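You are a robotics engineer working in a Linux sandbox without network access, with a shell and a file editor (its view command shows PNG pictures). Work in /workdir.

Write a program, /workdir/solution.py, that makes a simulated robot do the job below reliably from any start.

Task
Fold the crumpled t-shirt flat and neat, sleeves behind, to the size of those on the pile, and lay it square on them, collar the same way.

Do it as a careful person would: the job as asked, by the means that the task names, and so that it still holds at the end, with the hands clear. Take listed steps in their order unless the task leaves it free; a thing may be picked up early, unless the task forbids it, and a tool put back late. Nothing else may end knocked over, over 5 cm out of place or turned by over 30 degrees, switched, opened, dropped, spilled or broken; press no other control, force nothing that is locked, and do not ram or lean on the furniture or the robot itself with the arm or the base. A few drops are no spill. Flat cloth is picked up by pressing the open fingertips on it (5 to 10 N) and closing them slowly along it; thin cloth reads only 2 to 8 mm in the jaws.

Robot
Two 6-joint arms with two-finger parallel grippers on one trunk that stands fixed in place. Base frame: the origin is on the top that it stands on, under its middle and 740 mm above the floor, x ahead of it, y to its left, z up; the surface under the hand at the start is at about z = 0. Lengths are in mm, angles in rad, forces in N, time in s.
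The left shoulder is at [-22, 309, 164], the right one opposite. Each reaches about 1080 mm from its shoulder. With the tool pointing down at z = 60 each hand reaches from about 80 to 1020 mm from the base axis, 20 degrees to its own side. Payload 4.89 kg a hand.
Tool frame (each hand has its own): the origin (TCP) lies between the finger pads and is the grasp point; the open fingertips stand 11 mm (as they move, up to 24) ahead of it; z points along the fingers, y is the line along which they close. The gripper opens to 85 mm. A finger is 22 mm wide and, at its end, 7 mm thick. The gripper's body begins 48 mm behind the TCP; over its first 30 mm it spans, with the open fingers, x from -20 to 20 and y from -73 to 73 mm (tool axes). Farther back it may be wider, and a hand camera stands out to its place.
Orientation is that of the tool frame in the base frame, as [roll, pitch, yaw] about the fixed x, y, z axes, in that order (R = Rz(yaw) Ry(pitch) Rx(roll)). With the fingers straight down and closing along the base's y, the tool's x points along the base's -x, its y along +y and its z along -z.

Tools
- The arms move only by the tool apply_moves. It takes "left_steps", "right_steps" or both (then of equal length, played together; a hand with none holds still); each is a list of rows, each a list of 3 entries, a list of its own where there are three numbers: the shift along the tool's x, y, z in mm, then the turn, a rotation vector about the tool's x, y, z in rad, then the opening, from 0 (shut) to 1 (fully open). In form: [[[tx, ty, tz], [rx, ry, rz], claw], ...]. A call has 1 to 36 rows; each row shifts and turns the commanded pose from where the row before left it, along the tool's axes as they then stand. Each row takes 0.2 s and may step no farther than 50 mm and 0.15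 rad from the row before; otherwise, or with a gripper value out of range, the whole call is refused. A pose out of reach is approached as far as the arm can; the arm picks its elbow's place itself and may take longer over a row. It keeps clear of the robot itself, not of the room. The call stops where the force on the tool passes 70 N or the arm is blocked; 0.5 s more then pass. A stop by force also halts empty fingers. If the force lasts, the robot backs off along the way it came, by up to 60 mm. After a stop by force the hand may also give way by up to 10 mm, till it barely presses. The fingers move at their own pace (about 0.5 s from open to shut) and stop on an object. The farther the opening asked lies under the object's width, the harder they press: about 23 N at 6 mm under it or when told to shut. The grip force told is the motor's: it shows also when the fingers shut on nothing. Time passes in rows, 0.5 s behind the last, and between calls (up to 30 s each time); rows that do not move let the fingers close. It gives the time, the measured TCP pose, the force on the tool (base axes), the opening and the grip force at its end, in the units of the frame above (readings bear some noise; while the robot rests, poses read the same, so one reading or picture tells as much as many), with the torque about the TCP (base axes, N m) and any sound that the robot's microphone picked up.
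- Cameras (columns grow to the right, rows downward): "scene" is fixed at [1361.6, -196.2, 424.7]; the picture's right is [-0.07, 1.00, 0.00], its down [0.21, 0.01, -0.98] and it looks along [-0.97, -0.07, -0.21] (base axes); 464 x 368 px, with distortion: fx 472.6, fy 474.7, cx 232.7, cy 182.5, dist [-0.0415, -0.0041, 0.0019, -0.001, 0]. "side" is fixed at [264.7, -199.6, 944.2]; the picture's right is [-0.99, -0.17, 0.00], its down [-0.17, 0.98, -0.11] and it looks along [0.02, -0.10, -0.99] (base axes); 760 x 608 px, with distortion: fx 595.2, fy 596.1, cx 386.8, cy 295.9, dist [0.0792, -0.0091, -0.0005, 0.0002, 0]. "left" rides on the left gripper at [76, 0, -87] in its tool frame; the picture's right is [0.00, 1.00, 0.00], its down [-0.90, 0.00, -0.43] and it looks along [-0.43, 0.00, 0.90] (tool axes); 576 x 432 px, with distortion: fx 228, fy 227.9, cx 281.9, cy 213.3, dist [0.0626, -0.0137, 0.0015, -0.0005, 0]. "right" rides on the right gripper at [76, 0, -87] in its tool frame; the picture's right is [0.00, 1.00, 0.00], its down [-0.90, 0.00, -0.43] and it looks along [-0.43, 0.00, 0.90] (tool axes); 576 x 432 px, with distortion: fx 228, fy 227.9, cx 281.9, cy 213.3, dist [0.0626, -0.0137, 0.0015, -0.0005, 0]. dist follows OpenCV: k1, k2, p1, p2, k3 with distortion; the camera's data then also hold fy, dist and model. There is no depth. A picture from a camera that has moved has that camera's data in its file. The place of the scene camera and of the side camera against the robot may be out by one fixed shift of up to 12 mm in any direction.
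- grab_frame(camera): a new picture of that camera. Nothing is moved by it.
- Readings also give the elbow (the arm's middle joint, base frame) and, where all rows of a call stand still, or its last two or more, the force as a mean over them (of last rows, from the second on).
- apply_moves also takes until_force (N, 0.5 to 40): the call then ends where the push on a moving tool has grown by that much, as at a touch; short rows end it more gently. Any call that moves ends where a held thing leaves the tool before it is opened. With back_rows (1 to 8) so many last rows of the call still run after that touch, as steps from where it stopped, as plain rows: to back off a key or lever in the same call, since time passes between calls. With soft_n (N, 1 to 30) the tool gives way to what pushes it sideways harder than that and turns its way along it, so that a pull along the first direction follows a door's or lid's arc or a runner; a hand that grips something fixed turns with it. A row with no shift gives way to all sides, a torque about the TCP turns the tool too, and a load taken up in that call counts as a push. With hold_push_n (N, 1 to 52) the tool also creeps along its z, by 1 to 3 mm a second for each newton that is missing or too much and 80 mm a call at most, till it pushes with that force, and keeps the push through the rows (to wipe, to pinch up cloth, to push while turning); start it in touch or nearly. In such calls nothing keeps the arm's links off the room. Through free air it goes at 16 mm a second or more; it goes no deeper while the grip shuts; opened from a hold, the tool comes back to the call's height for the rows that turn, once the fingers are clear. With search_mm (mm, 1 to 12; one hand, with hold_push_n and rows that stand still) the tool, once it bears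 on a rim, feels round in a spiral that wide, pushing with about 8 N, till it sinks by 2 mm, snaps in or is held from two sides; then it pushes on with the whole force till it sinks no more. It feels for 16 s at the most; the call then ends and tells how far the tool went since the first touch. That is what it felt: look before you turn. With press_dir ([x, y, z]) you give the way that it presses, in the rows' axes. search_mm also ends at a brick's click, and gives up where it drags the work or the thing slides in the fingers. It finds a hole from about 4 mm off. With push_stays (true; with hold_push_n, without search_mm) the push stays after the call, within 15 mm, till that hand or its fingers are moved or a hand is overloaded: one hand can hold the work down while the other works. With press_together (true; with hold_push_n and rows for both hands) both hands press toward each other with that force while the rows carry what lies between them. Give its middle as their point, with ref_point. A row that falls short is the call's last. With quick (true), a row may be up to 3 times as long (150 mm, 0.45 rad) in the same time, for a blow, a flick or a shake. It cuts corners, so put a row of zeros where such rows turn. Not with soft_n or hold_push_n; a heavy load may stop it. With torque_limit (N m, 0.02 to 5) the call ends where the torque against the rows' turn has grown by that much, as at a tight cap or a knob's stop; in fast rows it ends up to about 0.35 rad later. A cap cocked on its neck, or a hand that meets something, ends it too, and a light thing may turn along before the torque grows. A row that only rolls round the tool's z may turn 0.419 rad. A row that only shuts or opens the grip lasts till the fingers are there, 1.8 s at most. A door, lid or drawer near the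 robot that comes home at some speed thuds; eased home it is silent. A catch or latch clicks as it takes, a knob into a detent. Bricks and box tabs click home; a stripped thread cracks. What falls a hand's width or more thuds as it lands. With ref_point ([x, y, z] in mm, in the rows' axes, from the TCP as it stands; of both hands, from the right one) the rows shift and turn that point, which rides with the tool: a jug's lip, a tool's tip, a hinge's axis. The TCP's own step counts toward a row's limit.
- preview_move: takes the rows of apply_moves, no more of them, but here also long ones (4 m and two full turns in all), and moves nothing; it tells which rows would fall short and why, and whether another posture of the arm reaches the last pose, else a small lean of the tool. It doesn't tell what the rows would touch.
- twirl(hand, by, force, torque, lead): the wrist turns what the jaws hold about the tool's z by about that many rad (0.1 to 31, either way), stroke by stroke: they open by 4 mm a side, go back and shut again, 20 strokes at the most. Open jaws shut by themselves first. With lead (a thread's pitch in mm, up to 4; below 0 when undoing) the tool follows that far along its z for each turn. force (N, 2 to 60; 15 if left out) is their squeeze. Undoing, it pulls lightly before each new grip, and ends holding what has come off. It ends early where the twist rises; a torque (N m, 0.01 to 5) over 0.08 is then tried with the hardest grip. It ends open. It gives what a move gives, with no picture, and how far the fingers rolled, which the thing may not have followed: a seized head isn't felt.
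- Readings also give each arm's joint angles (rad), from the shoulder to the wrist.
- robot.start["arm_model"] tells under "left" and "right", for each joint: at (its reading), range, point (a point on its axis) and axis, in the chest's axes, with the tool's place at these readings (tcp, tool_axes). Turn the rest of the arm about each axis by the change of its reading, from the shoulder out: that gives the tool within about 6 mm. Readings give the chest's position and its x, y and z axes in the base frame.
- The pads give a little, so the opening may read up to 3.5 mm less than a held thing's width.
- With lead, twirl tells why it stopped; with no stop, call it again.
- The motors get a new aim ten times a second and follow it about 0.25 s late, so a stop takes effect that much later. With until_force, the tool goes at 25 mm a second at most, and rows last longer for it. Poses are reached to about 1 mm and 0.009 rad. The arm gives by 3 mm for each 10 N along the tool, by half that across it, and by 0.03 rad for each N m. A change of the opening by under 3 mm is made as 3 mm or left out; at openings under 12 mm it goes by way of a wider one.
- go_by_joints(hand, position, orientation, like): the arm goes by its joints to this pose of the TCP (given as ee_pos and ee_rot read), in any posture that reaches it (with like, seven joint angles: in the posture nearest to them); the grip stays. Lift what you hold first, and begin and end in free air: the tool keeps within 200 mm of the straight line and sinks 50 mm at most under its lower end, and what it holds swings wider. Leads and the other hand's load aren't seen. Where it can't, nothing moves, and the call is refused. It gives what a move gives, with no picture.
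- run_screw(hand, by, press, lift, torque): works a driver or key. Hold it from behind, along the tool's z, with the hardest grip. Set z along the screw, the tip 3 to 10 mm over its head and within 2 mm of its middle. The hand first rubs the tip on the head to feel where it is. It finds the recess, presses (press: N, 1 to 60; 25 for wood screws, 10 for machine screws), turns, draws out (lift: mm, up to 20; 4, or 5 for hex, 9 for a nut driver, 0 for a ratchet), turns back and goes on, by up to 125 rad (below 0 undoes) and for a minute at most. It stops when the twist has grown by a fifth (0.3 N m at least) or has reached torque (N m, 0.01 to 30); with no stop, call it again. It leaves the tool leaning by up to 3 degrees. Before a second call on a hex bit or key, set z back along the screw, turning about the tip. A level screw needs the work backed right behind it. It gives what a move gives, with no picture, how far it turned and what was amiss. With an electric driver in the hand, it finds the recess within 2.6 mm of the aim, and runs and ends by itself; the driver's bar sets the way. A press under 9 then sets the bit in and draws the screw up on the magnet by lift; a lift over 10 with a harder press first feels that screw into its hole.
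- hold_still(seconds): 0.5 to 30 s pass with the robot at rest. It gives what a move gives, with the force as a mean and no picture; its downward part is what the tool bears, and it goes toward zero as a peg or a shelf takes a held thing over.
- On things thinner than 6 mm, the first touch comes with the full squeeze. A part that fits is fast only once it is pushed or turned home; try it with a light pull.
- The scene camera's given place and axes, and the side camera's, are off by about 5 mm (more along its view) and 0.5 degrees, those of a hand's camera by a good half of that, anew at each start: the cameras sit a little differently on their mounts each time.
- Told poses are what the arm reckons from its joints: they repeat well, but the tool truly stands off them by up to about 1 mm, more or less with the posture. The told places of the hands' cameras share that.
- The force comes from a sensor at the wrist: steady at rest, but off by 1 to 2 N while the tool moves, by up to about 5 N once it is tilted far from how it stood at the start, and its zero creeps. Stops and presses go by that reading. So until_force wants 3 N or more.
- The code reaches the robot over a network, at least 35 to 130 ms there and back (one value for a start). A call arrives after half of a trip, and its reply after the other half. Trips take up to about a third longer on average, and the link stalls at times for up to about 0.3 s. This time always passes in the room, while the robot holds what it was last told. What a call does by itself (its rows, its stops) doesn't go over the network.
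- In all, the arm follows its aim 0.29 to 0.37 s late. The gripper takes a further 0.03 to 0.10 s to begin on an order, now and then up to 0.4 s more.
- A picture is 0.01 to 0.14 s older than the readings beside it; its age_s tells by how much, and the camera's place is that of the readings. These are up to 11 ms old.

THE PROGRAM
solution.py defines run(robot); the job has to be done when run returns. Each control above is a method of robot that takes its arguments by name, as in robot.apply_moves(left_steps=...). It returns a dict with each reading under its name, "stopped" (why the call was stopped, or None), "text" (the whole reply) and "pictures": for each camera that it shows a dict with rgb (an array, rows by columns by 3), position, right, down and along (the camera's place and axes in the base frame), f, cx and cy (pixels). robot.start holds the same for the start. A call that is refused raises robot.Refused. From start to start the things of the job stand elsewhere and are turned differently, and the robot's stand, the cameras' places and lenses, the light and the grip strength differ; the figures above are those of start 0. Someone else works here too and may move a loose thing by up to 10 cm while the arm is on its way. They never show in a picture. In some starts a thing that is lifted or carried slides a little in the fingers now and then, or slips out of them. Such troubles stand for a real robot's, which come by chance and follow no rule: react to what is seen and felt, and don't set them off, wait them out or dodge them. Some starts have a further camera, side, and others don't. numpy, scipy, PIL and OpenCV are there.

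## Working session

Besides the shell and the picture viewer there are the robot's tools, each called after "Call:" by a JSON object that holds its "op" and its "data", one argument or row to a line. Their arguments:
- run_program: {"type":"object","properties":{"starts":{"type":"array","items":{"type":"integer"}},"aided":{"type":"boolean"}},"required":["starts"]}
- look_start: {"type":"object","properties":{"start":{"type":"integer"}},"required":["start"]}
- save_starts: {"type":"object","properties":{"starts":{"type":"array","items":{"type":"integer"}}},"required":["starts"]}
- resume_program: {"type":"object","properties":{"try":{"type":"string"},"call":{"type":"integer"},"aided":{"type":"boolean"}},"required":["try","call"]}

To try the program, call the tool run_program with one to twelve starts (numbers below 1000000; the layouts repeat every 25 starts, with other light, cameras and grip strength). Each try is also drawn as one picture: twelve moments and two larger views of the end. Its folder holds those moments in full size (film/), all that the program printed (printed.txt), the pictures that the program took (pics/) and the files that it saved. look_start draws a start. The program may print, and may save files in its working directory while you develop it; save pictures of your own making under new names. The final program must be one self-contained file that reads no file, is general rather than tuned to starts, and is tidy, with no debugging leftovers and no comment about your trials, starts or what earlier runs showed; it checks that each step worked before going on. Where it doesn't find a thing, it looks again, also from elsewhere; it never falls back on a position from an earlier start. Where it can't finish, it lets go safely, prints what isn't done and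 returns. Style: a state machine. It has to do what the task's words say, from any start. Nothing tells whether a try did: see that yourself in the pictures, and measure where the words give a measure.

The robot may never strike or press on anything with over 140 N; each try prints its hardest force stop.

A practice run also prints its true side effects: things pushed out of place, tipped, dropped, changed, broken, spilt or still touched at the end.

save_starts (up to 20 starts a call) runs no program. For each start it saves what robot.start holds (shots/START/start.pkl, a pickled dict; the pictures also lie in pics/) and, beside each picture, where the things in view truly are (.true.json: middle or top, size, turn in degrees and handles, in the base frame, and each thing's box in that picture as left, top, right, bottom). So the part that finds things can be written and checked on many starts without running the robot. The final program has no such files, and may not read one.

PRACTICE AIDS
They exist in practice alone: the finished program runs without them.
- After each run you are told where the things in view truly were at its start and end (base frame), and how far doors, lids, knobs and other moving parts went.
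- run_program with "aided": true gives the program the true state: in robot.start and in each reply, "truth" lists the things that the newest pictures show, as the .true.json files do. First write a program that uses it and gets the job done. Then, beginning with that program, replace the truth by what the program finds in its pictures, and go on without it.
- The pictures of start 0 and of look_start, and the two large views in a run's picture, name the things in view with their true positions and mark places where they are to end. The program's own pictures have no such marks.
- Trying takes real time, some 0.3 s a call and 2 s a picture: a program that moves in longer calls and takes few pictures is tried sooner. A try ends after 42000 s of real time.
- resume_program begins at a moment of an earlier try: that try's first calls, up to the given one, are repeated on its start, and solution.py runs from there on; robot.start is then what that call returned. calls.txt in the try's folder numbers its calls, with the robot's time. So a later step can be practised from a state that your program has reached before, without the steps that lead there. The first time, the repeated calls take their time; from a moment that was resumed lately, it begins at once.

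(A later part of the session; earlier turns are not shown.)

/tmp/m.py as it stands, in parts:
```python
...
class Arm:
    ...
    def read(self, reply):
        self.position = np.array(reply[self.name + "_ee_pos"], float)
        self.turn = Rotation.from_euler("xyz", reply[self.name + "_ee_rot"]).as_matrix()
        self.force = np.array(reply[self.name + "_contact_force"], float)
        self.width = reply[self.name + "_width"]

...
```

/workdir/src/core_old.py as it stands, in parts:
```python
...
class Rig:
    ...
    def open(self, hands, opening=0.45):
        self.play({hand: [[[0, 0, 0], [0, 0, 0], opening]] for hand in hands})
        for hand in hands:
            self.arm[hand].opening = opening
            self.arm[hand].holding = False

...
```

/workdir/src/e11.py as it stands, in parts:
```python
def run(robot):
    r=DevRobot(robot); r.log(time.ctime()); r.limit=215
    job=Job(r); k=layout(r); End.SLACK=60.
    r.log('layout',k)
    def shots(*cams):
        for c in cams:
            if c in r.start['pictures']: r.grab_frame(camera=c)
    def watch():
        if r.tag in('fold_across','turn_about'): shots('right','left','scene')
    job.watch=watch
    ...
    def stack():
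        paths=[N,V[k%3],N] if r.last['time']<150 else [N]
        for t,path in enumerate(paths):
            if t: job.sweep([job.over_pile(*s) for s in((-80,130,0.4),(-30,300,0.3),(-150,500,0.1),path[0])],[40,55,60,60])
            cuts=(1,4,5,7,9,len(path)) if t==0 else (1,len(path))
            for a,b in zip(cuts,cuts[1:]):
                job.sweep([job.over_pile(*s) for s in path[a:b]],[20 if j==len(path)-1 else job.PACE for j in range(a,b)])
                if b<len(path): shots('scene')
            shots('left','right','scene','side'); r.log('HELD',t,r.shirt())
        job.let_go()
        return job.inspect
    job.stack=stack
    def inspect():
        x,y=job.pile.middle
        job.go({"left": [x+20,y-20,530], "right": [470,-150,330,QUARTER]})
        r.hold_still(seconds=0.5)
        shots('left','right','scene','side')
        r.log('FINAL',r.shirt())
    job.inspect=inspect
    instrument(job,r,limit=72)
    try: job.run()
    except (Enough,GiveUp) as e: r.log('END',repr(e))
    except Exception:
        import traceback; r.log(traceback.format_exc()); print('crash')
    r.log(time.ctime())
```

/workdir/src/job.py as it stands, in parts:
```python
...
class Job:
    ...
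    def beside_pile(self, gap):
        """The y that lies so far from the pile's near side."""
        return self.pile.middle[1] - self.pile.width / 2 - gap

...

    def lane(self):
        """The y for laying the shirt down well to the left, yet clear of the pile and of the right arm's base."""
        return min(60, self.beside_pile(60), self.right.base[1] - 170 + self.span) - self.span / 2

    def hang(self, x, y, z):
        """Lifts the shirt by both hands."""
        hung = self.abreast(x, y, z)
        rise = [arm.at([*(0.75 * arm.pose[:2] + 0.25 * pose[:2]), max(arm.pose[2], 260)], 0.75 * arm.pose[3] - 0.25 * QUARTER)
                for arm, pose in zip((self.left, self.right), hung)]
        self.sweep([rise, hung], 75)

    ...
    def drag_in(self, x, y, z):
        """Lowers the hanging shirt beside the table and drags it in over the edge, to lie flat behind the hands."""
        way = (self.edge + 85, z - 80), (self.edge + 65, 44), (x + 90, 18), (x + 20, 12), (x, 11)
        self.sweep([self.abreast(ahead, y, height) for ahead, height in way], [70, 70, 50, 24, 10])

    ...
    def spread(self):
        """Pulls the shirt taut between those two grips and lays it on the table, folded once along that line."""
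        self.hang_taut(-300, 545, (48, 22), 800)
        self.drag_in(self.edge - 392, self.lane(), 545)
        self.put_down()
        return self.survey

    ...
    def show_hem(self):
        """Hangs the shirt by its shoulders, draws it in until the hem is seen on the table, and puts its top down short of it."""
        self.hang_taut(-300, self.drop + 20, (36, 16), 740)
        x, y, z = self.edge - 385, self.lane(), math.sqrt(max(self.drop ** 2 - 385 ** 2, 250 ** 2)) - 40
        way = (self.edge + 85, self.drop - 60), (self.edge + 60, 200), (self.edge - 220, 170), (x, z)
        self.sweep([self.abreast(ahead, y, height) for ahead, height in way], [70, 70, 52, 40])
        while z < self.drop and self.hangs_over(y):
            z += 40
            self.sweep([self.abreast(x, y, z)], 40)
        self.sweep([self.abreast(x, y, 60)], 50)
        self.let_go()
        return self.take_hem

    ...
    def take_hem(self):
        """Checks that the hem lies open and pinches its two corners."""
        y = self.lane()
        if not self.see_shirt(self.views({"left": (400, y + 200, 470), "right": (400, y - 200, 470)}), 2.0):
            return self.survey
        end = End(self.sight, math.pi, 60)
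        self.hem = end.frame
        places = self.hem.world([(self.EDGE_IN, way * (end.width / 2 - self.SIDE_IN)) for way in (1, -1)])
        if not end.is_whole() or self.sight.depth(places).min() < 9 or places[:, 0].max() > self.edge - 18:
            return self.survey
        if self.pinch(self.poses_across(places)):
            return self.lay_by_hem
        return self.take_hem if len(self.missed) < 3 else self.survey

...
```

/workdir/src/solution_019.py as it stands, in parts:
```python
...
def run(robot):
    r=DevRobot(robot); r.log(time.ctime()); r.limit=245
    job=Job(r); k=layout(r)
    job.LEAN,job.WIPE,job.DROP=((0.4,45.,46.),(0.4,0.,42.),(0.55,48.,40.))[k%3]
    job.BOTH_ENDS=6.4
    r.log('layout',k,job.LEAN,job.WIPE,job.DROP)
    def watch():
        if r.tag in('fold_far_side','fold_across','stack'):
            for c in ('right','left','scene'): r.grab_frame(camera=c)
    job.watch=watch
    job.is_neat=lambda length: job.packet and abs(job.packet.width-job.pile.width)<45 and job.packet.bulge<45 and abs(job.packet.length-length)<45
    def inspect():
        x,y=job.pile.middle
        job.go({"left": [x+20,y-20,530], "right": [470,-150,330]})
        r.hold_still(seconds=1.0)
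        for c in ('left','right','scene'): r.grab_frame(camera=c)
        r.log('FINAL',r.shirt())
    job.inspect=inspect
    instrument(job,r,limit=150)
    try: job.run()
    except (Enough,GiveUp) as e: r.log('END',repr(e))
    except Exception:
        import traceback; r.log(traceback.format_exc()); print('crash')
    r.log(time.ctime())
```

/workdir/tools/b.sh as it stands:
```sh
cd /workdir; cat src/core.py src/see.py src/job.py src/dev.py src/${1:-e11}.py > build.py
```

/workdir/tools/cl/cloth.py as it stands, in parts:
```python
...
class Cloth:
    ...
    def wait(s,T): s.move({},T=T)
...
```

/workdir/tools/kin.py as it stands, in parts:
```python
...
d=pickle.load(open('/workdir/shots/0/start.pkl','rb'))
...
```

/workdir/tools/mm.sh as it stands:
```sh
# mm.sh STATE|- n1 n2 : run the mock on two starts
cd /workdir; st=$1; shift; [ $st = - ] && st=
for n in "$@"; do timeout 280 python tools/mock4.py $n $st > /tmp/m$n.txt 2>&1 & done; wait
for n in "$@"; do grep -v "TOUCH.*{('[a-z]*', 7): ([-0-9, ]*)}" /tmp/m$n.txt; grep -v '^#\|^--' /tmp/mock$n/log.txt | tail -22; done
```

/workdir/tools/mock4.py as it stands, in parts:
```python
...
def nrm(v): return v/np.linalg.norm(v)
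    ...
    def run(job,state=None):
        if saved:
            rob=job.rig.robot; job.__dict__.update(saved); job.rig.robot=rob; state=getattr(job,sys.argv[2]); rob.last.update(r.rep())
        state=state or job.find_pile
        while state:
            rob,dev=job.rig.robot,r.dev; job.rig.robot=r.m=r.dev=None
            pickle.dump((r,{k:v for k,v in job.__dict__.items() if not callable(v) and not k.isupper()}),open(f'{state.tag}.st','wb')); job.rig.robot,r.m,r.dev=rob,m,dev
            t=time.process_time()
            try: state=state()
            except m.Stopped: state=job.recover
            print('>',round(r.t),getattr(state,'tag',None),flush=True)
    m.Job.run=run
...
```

```bash
cd /workdir; python - <<'E'
s=open('tools/mock4.py').read()
s=s.replace("""            print('>',round(r.t)""","""            if os.environ.get('LAY1') and getattr(state,'tag',None)=='survey' and r.n==0:
                r.n=1; k=r.k; c=Cloth(Lg=(14,11,17,14)[k],mu=(.7,.7,.7,.45)[k],mut=(.5,.5,.5,.45)[k],seed=k); c.boxes,c.film,c.t=r.c.boxes,r.c.film,r.c.t; r.c=c
                P=np.array([-270,135.]); d=nrm(np.array([236,(515,560,530,575)[k]])-P); a=(c.uv-P)@d; b=(c.uv-P)@[d[1],-d[0]]
                y0=min(60,job.beside_pile(60)); c.x=np.c_[150+np.abs(b)*0.97,y0-40-a*0.97,2+np.clip(b/12+0.5,0,1)*6]; c.v[:]=0; c.wait(0.6)
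                job.held=np.array([(158,y0),(158,y0-650.)])
            print('>',round(r.t)""")
open('tools/mock4.py','w').write(s)
E
sh tools/b.sh; LAY1=1 sh tools/mm.sh - 0 1 2>&1 | cut -c1-230
```

```text
> 9 survey
> 10 take_corners
  pinch 18 take_corners left [ 514. -316.] [[-215.0, 639.0]]
  pinch 18 take_corners right [ 252. -658.] [[215.0, 649.0]]
> 18 lay_by_hem
> 28 take_waist
> 32 recover
> 35 lay_rope
> 41 take_tail
  pinch 48 take_tail left [ 532. -128.] [[-300.0, 170.0], [-250.0, 100.0]]
> 48 spread
> 59 survey
> 62 draw_out
  pinch 70 draw_out right [ 434. -280.] [[322.0, 202.0], [-236.0, 575.0]]
> 70 lay_rope
> 76 take_tail
  TOUCH 79 take_tail {('left', 7): (-37, 11), ('left', 8): (-15, 11)}
  pinch 83 take_tail left [ 451. -457.] [[236.0, 128.0], [-236.0, 405.0], [43.0, 128.0], [38.0, 80.0], [-215.0, 298.0], [-122.0, 163.0], [-193.0, 114.0], [-272.0, 216.0], [-322.0, 213.0]]
  TOUCH 83 take_tail {('left', 7): (-38, 8), ('left', 8): (-15, 7)}
> 83 spread
  ARMS 85 spread (20, 3, [449.0, -362.0, 260.0], [414.0, -499.0, 420.0], (20, 6, 8), [[-1.87, 0.08, -0.16], [-1.57, -0.0, 0.0]])
  TOUCH 88 spread {('left', 7): (-5, 0), ('right', 7): (-7, 0)}
  TOUCH 89 spread {('left', 7): (-21, 0), ('left', 8): (-12, 0)}
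  TOUCH 92 spread {('left', 7): (-42, 0), ('left', 8): (-23, 0)}
  ARMS 93 spread (22, 0, [422.0, -223.0, 572.0], [440.0, -377.0, 571.0], (22, 9, 8), [[-1.57, 0.76, -0.0], [-1.57, -0.0, 0.0]])
  TOUCH 93 spread {('left', 7): (-22, 0), ('left', 8): (0, 0), ('right', 8): (-10, 0)}
  ARMS 95 spread (25, 0, [465.0, -223.0, 571.0], [484.0, -377.0, 571.0], (25, 9, 8), [[-1.57, 0.84, -0.0], [-1.57, -0.0, 0.0]])
  TOUCH 95 spread {('left', 7): (-47, 1), ('right', 7): (-25, 2), ('right', 8): (-11, 0), ('left', 8): (-25, 1)}
  ARMS 101 spread (-99, 21, [178.0, -436.0, 38.0], [190.0, -590.0, 41.0], (-99, 5, 2), [[-1.57, -0.0, -0.0], [-1.57, -0.48, 0.0]])
  POLE 101 spread (-35, 'left', [158.0, -436.0, 37.0])
  TOUCH 101 spread {('left', 7): (-48, 20), ('left', 8): (-27, 17), ('right', 7): (-39, 18), ('right', 8): (-27, 18), ('left', 6): (-16, 7), ('right', 0): (-76, 21), ('right', 1): (-65, 24), ('right', 2): (-42, 23), ('right', 5): 
  ARMS 102 spread (-96, 0, [158.0, -436.0, 37.0], [172.0, -590.0, 39.0], (-96, 5, 2), [[-1.57, -0.0, -0.0], [-1.57, -0.56, 0.0]])
  POLE 102 spread (-35, 'left', [158.0, -436.0, 37.0])
  TOUCH 102 spread {('left', 7): (-46, 0), ('left', 8): (-29, 0), ('right', 0): (-76, 0), ('right', 1): (-50, 0), ('right', 2): (-41, 0), ('right', 7): (-36, 0), ('right', 8): (-25, 0)}
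> 102 survey
  ARMS 105 survey (-97, 0, [158.0, -436.0, 73.0], [191.0, -590.0, 70.0], (-97, 5, 2), [[-1.57, -0.0, -0.0], [-1.57, -0.56, 0.0]])
  POLE 105 survey (-31, 'left', [158.0, -436.0, 73.0])
start 0 sim time 106 real 169
Tue Dec 29 22:26:31 2026
layout 0
   pile [[348. 294.]] -0.0 277 365 top 38.0 edge 550.0
   halves [[0.92, 41.0, 321.0], [0.92, 26.0, 297.0]] 0.985 span None
   1 t=10.4 survey>take_corners mis 0.09 right 1.0
   2 t=32.0 take_waist>recover w nan st 348 at [ 150. -117.] 179.7 sides [ 213. -185.] depths [14. 19.]
   3 t=47.8 take_tail>spread
   halves [[-0.72, 54.0, 345.0], [-0.72, 3.0, 399.0]] 1.0 span 708.0
   4 t=62.2 survey>draw_out mis 0.56 right -1.0
   5 t=82.6 take_tail>spread
END GiveUp('the shirt is not on the table')
Tue Dec 29 22:29:20 2026
> 9 survey
> 10 take_shoulders
  pinch 18 take_shoulders left [214.  40.] [[-224.0, 81.0], [-333.0, 192.0]]
  pinch 18 take_shoulders right [ 489. -418.] [[306.0, 158.0]]
> 18 show_hem
  ARMS 26 show_hem (7, 17, [165.0, -18.0, 343.0], [176.0, -590.0, 346.0], (7, 7, 3), [[-1.57, -0.0, 0.0], [-1.57, -0.44, 0.0]])
  TOUCH 26 show_hem {('right', 1): (-66, 17), ('right', 2): (-56, 17)}
  ARMS 28 show_hem (7, 0, [165.0, -18.0, 300.0], [176.0, -590.0, 303.0], (7, 7, 3), [[-1.57, -0.0, 0.0], [-1.57, -0.45, 0.0]])
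  POLE 28 show_hem (22, 'left', [165.0, -18.0, 86.0])
  TOUCH 28 show_hem {('right', 1): (-65, 3), ('right', 2): (-57, 0), ('right', 0): (-64, 5)}
  POLE 29 show_hem (22, 'left', [165.0, -18.0, 86.0])
  TOUCH 29 show_hem {('right', 0): (-64, 0)}
> 29 take_hem
  TOUCH 32 take_hem {('right', 0): (-65, 9)}
  TOUCH 35 take_hem {('right', 0): (-65, 9)}
  pinch 38 take_hem left [ 401. -102.] [[-215.0, 639.0]]
  pinch 38 take_hem right [ 383. -533.] [[215.0, 639.0]]
  TOUCH 38 take_hem {('right', 0): (-65, 8)}
> 38 lay_by_hem
  TOUCH 41 lay_by_hem {('right', 0): (-40, 0)}
> 49 take_waist
  pinch 59 take_waist left [416.  94.] [[-215.0, 351.0], [-215.0, 383.0]]
  pinch 67 take_waist right [ 416. -337.] [[215.0, 373.0]]
> 67 fold_across
> 75 take_side
  pinch 90 take_side left [443. -92.] [[-150.0, 85.0], [-129.0, 639.0], [-150.0, 646.0]]
  pinch 90 take_side right [ 184. -100.] [[-150.0, 341.0], [-150.0, 383.0]]
> 90 turn_about
> 96 stack
  ARMS 100 stack (34, 10, [245.0, 197.0, 365.0], [504.0, 196.0, 366.0], (34, 7, 6), [[0.0, -0.24, 0.12], [-3.14, -0.0, 0.14]])
  ARMS 102 stack (28, 3, [253.0, 480.0, 311.0], [504.0, 473.0, 308.0], (28, 7, 7), [[0.0, -0.6, 0.68], [-3.14, -0.0, 1.04]])
  ARMS 104 stack (29, 0, [252.0, 472.0, 291.0], [504.0, 466.0, 289.0], (29, 7, 7), [[0.0, -0.58, 0.68], [-3.14, -0.0, 1.01]])
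  ARMS 119 stack (28, 20, [253.0, 480.0, 311.0], [504.0, 473.0, 308.0], (28, 7, 7), [[0.0, -0.6, 0.68], [-3.14, -0.0, 1.04]])
  ARMS 132 stack (28, 20, [253.0, 480.0, 311.0], [504.0, 473.0, 308.0], (28, 7, 7), [[0.0, -0.6, 0.68], [-3.14, -0.0, 1.04]])
> 134 inspect
> 138 None
start 1 sim time 138 real 163
Tue Dec 29 22:26:31 2026
layout 1
   pile [[348. 294.]] -0.0 277 365 top 38.0 edge 550.0
   halves [[0.87, 51.0, 332.0], [0.87, 36.0, 314.0]] 0.985 span 572.0812083886973
   1 t=10.4 survey>take_shoulders mis 0.10 right 1.0
   2 t=38.4 take_hem>lay_by_hem w 469 st 482 at [ 413. -318.] -2.4
   3 t=67.2 take_waist>fold_across w nan st 442 at [ 143. -112.] -179.1 sides [ 236. -233.] depths [21. 21.]
   fold [ 167. -242.] 1.3
   4 t=90.0 take_side>turn_about w 470 st 464 l 359 sk 0.007 as 0 mis 0.6
   pile [[348. 294.]] 0.0 277 365 top 38.0 edge 550.0
HELD 0 {'centre': [304.0, -154.0, 16.0], 'lies_open': 0, 'own_corners': [[230.0, 236.0, 40.0], [251.0, 322.0, 40.0], [347.0, 268.0, 41.0], [329.0, 316.0, 62.0]], 'neck': [186.0, 296.0, 40.0], 'box': [[169.0, 154.0, 36.0], [526.0, 
HELD 1 {'centre': [304.0, -154.0, 16.0], 'lies_open': 0, 'own_corners': [[232.0, 219.0, 40.0], [249.0, 291.0, 40.0], [344.0, 249.0, 40.0], [341.0, 326.0, 48.0]], 'neck': [184.0, 290.0, 40.0], 'box': [[168.0, 144.0, 36.0], [526.0, 
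HELD 2 {'centre': [304.0, -154.0, 16.0], 'lies_open': 0, 'own_corners': [[229.0, 237.0, 40.0], [249.0, 289.0, 40.0], [345.0, 247.0, 40.0], [342.0, 353.0, 48.0]], 'neck': [181.0, 296.0, 40.0], 'box': [[165.0, 153.0, 35.0], [526.0, 
FINAL {'centre': [304.0, -154.0, 16.0], 'lies_open': 0, 'own_corners': [[230.0, 242.0, 40.0], [249.0, 290.0, 40.0], [345.0, 248.0, 40.0], [343.0, 354.0, 48.0]], 'neck': [181.0, 297.0, 40.0], 'box': [[165.0, 149.0, 35.0], [524.0, 4
Tue Dec 29 22:29:15 2026
```

```bash
cd /workdir; python - <<'E'
import cv2
a=cv2.imread('/tmp/mock0/film.png')[:330,:330*4]; b=cv2.imread('/tmp/mock0/v02.jpg'); b=cv2.resize(b,None,fx=330/b.shape[0],fy=330/b.shape[0])
import numpy as np; cv2.imwrite('view/a.png',np.hstack([a,b]))
E
```

```text
(no output)
```

View /workdir/view/a.png

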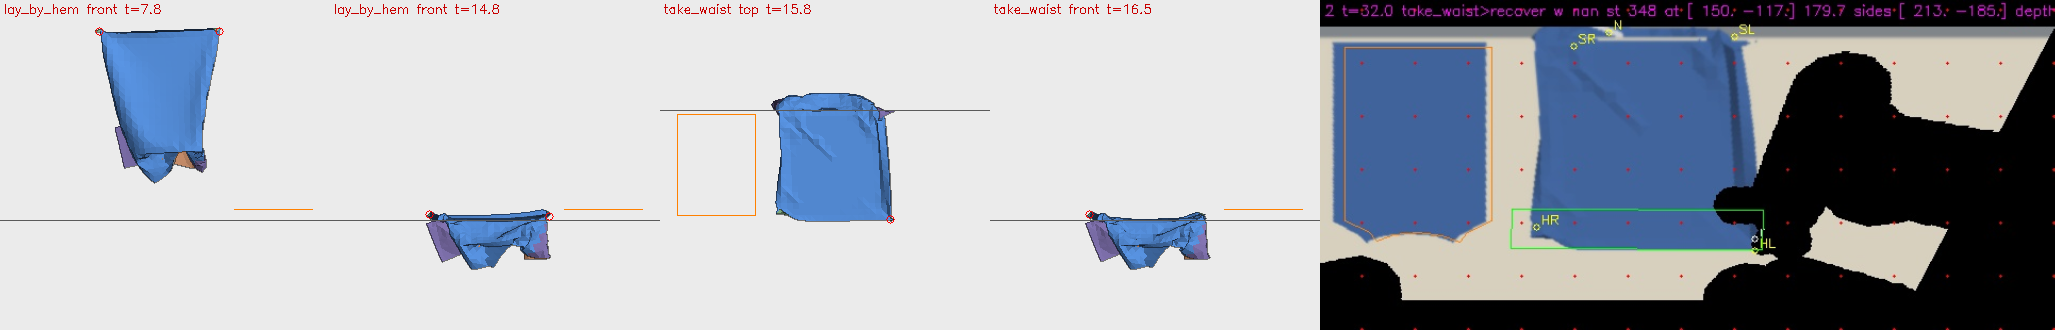

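```bash
cd /workdir; python - <<'E'
s=open('src/job.py').read()
a=s.index('    def lane(self)'); b=s.index('    def hang(self')
s=s[:a]+'''    def lane(self):
        """The place (x, y) for laying the shirt down as far in and to the left as the pile and the right arm's base allow."""
        left = min(60, self.beside_pile(60))
        by_base = self.right.base[0] + math.sqrt(max(125 ** 2 - (left - self.span - self.right.base[1]) ** 2, 0))
        return max(self.edge - 390, by_base), left - self.span / 2

'''+s[b:]
s=s.replace("self.drag_in(self.edge - 392, self.lane(), 545)","self.drag_in(*self.lane(), 545)")
s=s.replace("        x, y, z = self.edge - 385, self.lane(), math.sqrt(max(self.drop ** 2 - 385 ** 2, 250 ** 2)) - 40\n","        x, y = self.lane()\n        z = math.sqrt(max(self.drop ** 2 - (self.edge - x) ** 2, 250 ** 2)) - 40\n")
s=s.replace("        y = self.lane()\n","        y = self.lane()[1]\n")
open('src/job.py','w').write(s)
s=open('src/e11.py').read()
s=s.replace('r.limit=215','r.limit=200').replace('limit=72','limit=150').replace("r.last['time']<150","r.last['time']<160")
open('src/e11.py','w').write(s)
E
sh tools/b.sh; LAY1=1 sh tools/mm.sh - 2 3 2>&1 | cut -c1-230 | grep -v "HELD\|FINAL\|ARMS.*stack"
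```

```text
> 9 survey
> 10 take_corners
  pinch 18 take_corners left [ 508. -322.] [[-215.0, 649.0]]
  pinch 18 take_corners right [ 240. -660.] [[215.0, 649.0]]
> 18 lay_by_hem
> 28 take_waist
  pinch 38 take_waist left [417.  87.] [[-215.0, 394.0]]
  pinch 47 take_waist right [ 419. -339.] [[215.0, 405.0]]
> 47 fold_across
> 55 take_side
  ARMS 66 take_side (28, 2, [399.0, -114.0, 336.0], [351.0, -283.0, 341.0], (28, 9, 9), [[3.13, 0.0, -0.0], [-0.01, -0.0, 0.0]])
  pinch 70 take_side left [ 422. -107.] [[-139.0, 138.0], [-150.0, 660.0]]
  pinch 70 take_side right [ 196. -101.] [[-150.0, 362.0], [-150.0, 426.0]]
> 70 turn_about
> 76 stack
> 114 inspect
> 117 None
start 2 sim time 117 real 136
Tue Dec 29 22:30:50 2026
layout 2
   pile [[348. 294.]] -0.0 277 365 top 38.0 edge 550.0
   halves [[-0.89, -30.0, 303.0], [-0.91, -46.0, 326.0]] 0.985 span None
   1 t=10.4 survey>take_corners mis 0.09 right -1.0
   2 t=46.8 take_waist>fold_across w nan st 322 at [ 155. -116.] -179.8 sides [ 238. -226.] depths [20. 18.]
   fold [ 167. -244.] -3.2
   3 t=69.6 take_side>turn_about w 475 st 478 l 389 sk 0.029 as 3 mis 0.6
   pile [[348. 294.]] 0.0 277 365 top 38.0 edge 550.0
Tue Dec 29 22:33:06 2026
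> 9 survey
> 10 take_shoulders
  pinch 18 take_shoulders left [214.  40.] [[-224.0, 81.0], [-337.0, 185.0]]
  pinch 18 take_shoulders right [ 477. -264.] [[172.0, 85.0]]
> 18 show_hem
  TOUCH 27 show_hem {('right', 0): (-20, 20), ('right', 1): (-4, 20)}
  TOUCH 29 show_hem {('right', 0): (-36, 1), ('right', 1): (-24, 1), ('right', 2): (-6, 1)}
  TOUCH 30 show_hem {('right', 0): (-23, 0)}
> 30 take_hem
  TOUCH 33 take_hem {('right', 0): (-25, 10)}
  TOUCH 36 take_hem {('right', 0): (-25, 9)}
  pinch 40 take_hem left [339.  65.] [[-215.0, 639.0]]
  pinch 40 take_hem right [ 402. -361.] [[215.0, 649.0], [215.0, 617.0]]
  TOUCH 40 take_hem {('right', 0): (-25, 8)}
> 40 lay_by_hem
  TOUCH 43 lay_by_hem {('right', 0): (-14, 0)}
> 50 take_waist
  pinch 60 take_waist left [416.  91.] [[-215.0, 362.0]]
  pinch 68 take_waist right [ 416. -337.] [[215.0, 341.0], [215.0, 373.0]]
> 68 fold_across
> 77 take_side
  pinch 91 take_side left [435. -99.] [[-150.0, 85.0], [-150.0, 639.0]]
  pinch 91 take_side right [ 178. -103.] [[-139.0, 341.0], [-118.0, 383.0], [-161.0, 383.0]]
> 91 turn_about
> 97 stack
> 135 inspect
> 139 None
start 3 sim time 139 real 160
Tue Dec 29 22:30:50 2026
layout 3
   pile [[348. 294.]] -0.0 277 365 top 38.0 edge 550.0
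   halves [[0.84, 54.0, 336.0], [0.84, 41.0, 316.0]] 0.985 span 443.5316153716304
   1 t=10.4 survey>take_shoulders mis 0.10 right 1.0
   2 t=39.6 take_hem>lay_by_hem w 469 st 476 at [ 391. -145.] 8.5
   3 t=68.4 take_waist>fold_across w nan st 446 at [ 157. -105.] 178.3 sides [ 236. -230.] depths [21. 21.]
   fold [ 156. -244.] -0.2
   4 t=91.2 take_side>turn_about w 472 st 466 l 359 sk 0.018 as -1 mis 0.7
   pile [[348. 294.]] 0.0 277 365 top 38.0 edge 550.0
Tue Dec 29 22:33:30 2026
```

```bash
cd /workdir && ls && sh tools/b.sh && wc -l src/*.py build.py solution.py && cat src/e11.py
```

```text
build.py
pics
runs
shots
solution.py
src
start0
tools
view
    59 src/base0.py
   361 src/core.py
   298 src/core_old.py
   107 src/dev.py
    16 src/e1.py
    25 src/e10.py
    47 src/e11.py
    34 src/e2.py
    18 src/e3.py
   104 src/e4.py
    22 src/e5.py
    25 src/e6.py
    24 src/e7.py
    35 src/e8.py
    23 src/e9.py
   532 src/job.py
   476 src/job_N1.py
   444 src/job_P.py
   439 src/job_P2.py
   465 src/job_T.py
   471 src/job_V1.py
   461 src/job_X.py
   482 src/job_Y.py
   497 src/job_Z.py
   328 src/see.py
   299 src/see_N1.py
   253 src/see_V1.py
   298 src/see_Y.py
   281 src/see_Z.py
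  1205 src/solution_019.py
  1375 build.py
  1289 solution.py
 10793 total

def run(robot):
    r=DevRobot(robot); r.log(time.ctime()); r.limit=200
    job=Job(r); k=layout(r); End.SLACK=60.
    r.log('layout',k)
    def shots(*cams):
        for c in cams:
            if c in r.start['pictures']: r.grab_frame(camera=c)
    def watch():
        if r.tag in('fold_across','turn_about'): shots('right','left','scene')
    job.watch=watch
    drag=job.drag_in
    def dragged(*a):
        if r.tag!='spread': shots('scene')
        drag(*a)
        if r.tag=='lay_by_hem': shots('scene','side')
    job.drag_in=dragged
    job.is_square=lambda d: d.fold.straight>150 and d.misfit<14 and abs(d.length-job.pile.length)<60
    N=job.TO_AND_FRO
    V=[N[:4]+((231,257,0.62),(216,217,0.62),(115,200,0.6))+N[7:],
       N[:6]+((96,215,0.6),(-4,165,0.5),(-79,95,0.5),(-122,24,0.5)),
       N[:2]+((-94,270,0.1),(86,205,0.5),(235,195,0.62),(195,215,0.65),(96,205,0.6))+N[7:]]
    def stack():
        paths=[N,V[k%3],N] if r.last['time']<160 else [N]
        for t,path in enumerate(paths):
            if t: job.sweep([job.over_pile(*s) for s in((-80,130,0.4),(-30,300,0.3),(-150,500,0.1),path[0])],[40,55,60,60])
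            cuts=(1,4,5,7,9,len(path)) if t==0 else (1,len(path))
            for a,b in zip(cuts,cuts[1:]):
                job.sweep([job.over_pile(*s) for s in path[a:b]],[20 if j==len(path)-1 else job.PACE for j in range(a,b)])
                if b<len(path): shots('scene')
            shots('left','right','scene','side'); r.log('HELD',t,r.shirt())
        job.let_go()
        return job.inspect
    job.stack=stack
    def inspect():
        x,y=job.pile.middle
        job.go({"left": [x+20,y-20,530], "right": [470,-150,330,QUARTER]})
        r.hold_still(seconds=0.5)
        shots('left','right','scene','side')
        r.log('FINAL',r.shirt())
    job.inspect=inspect
    instrument(job,r,limit=150)
    try: job.run()
    except (Enough,GiveUp) as e: r.log('END',repr(e))
    except Exception:
        import traceback; r.log(traceback.format_exc()); print('crash')
    r.log(time.ctime())
```

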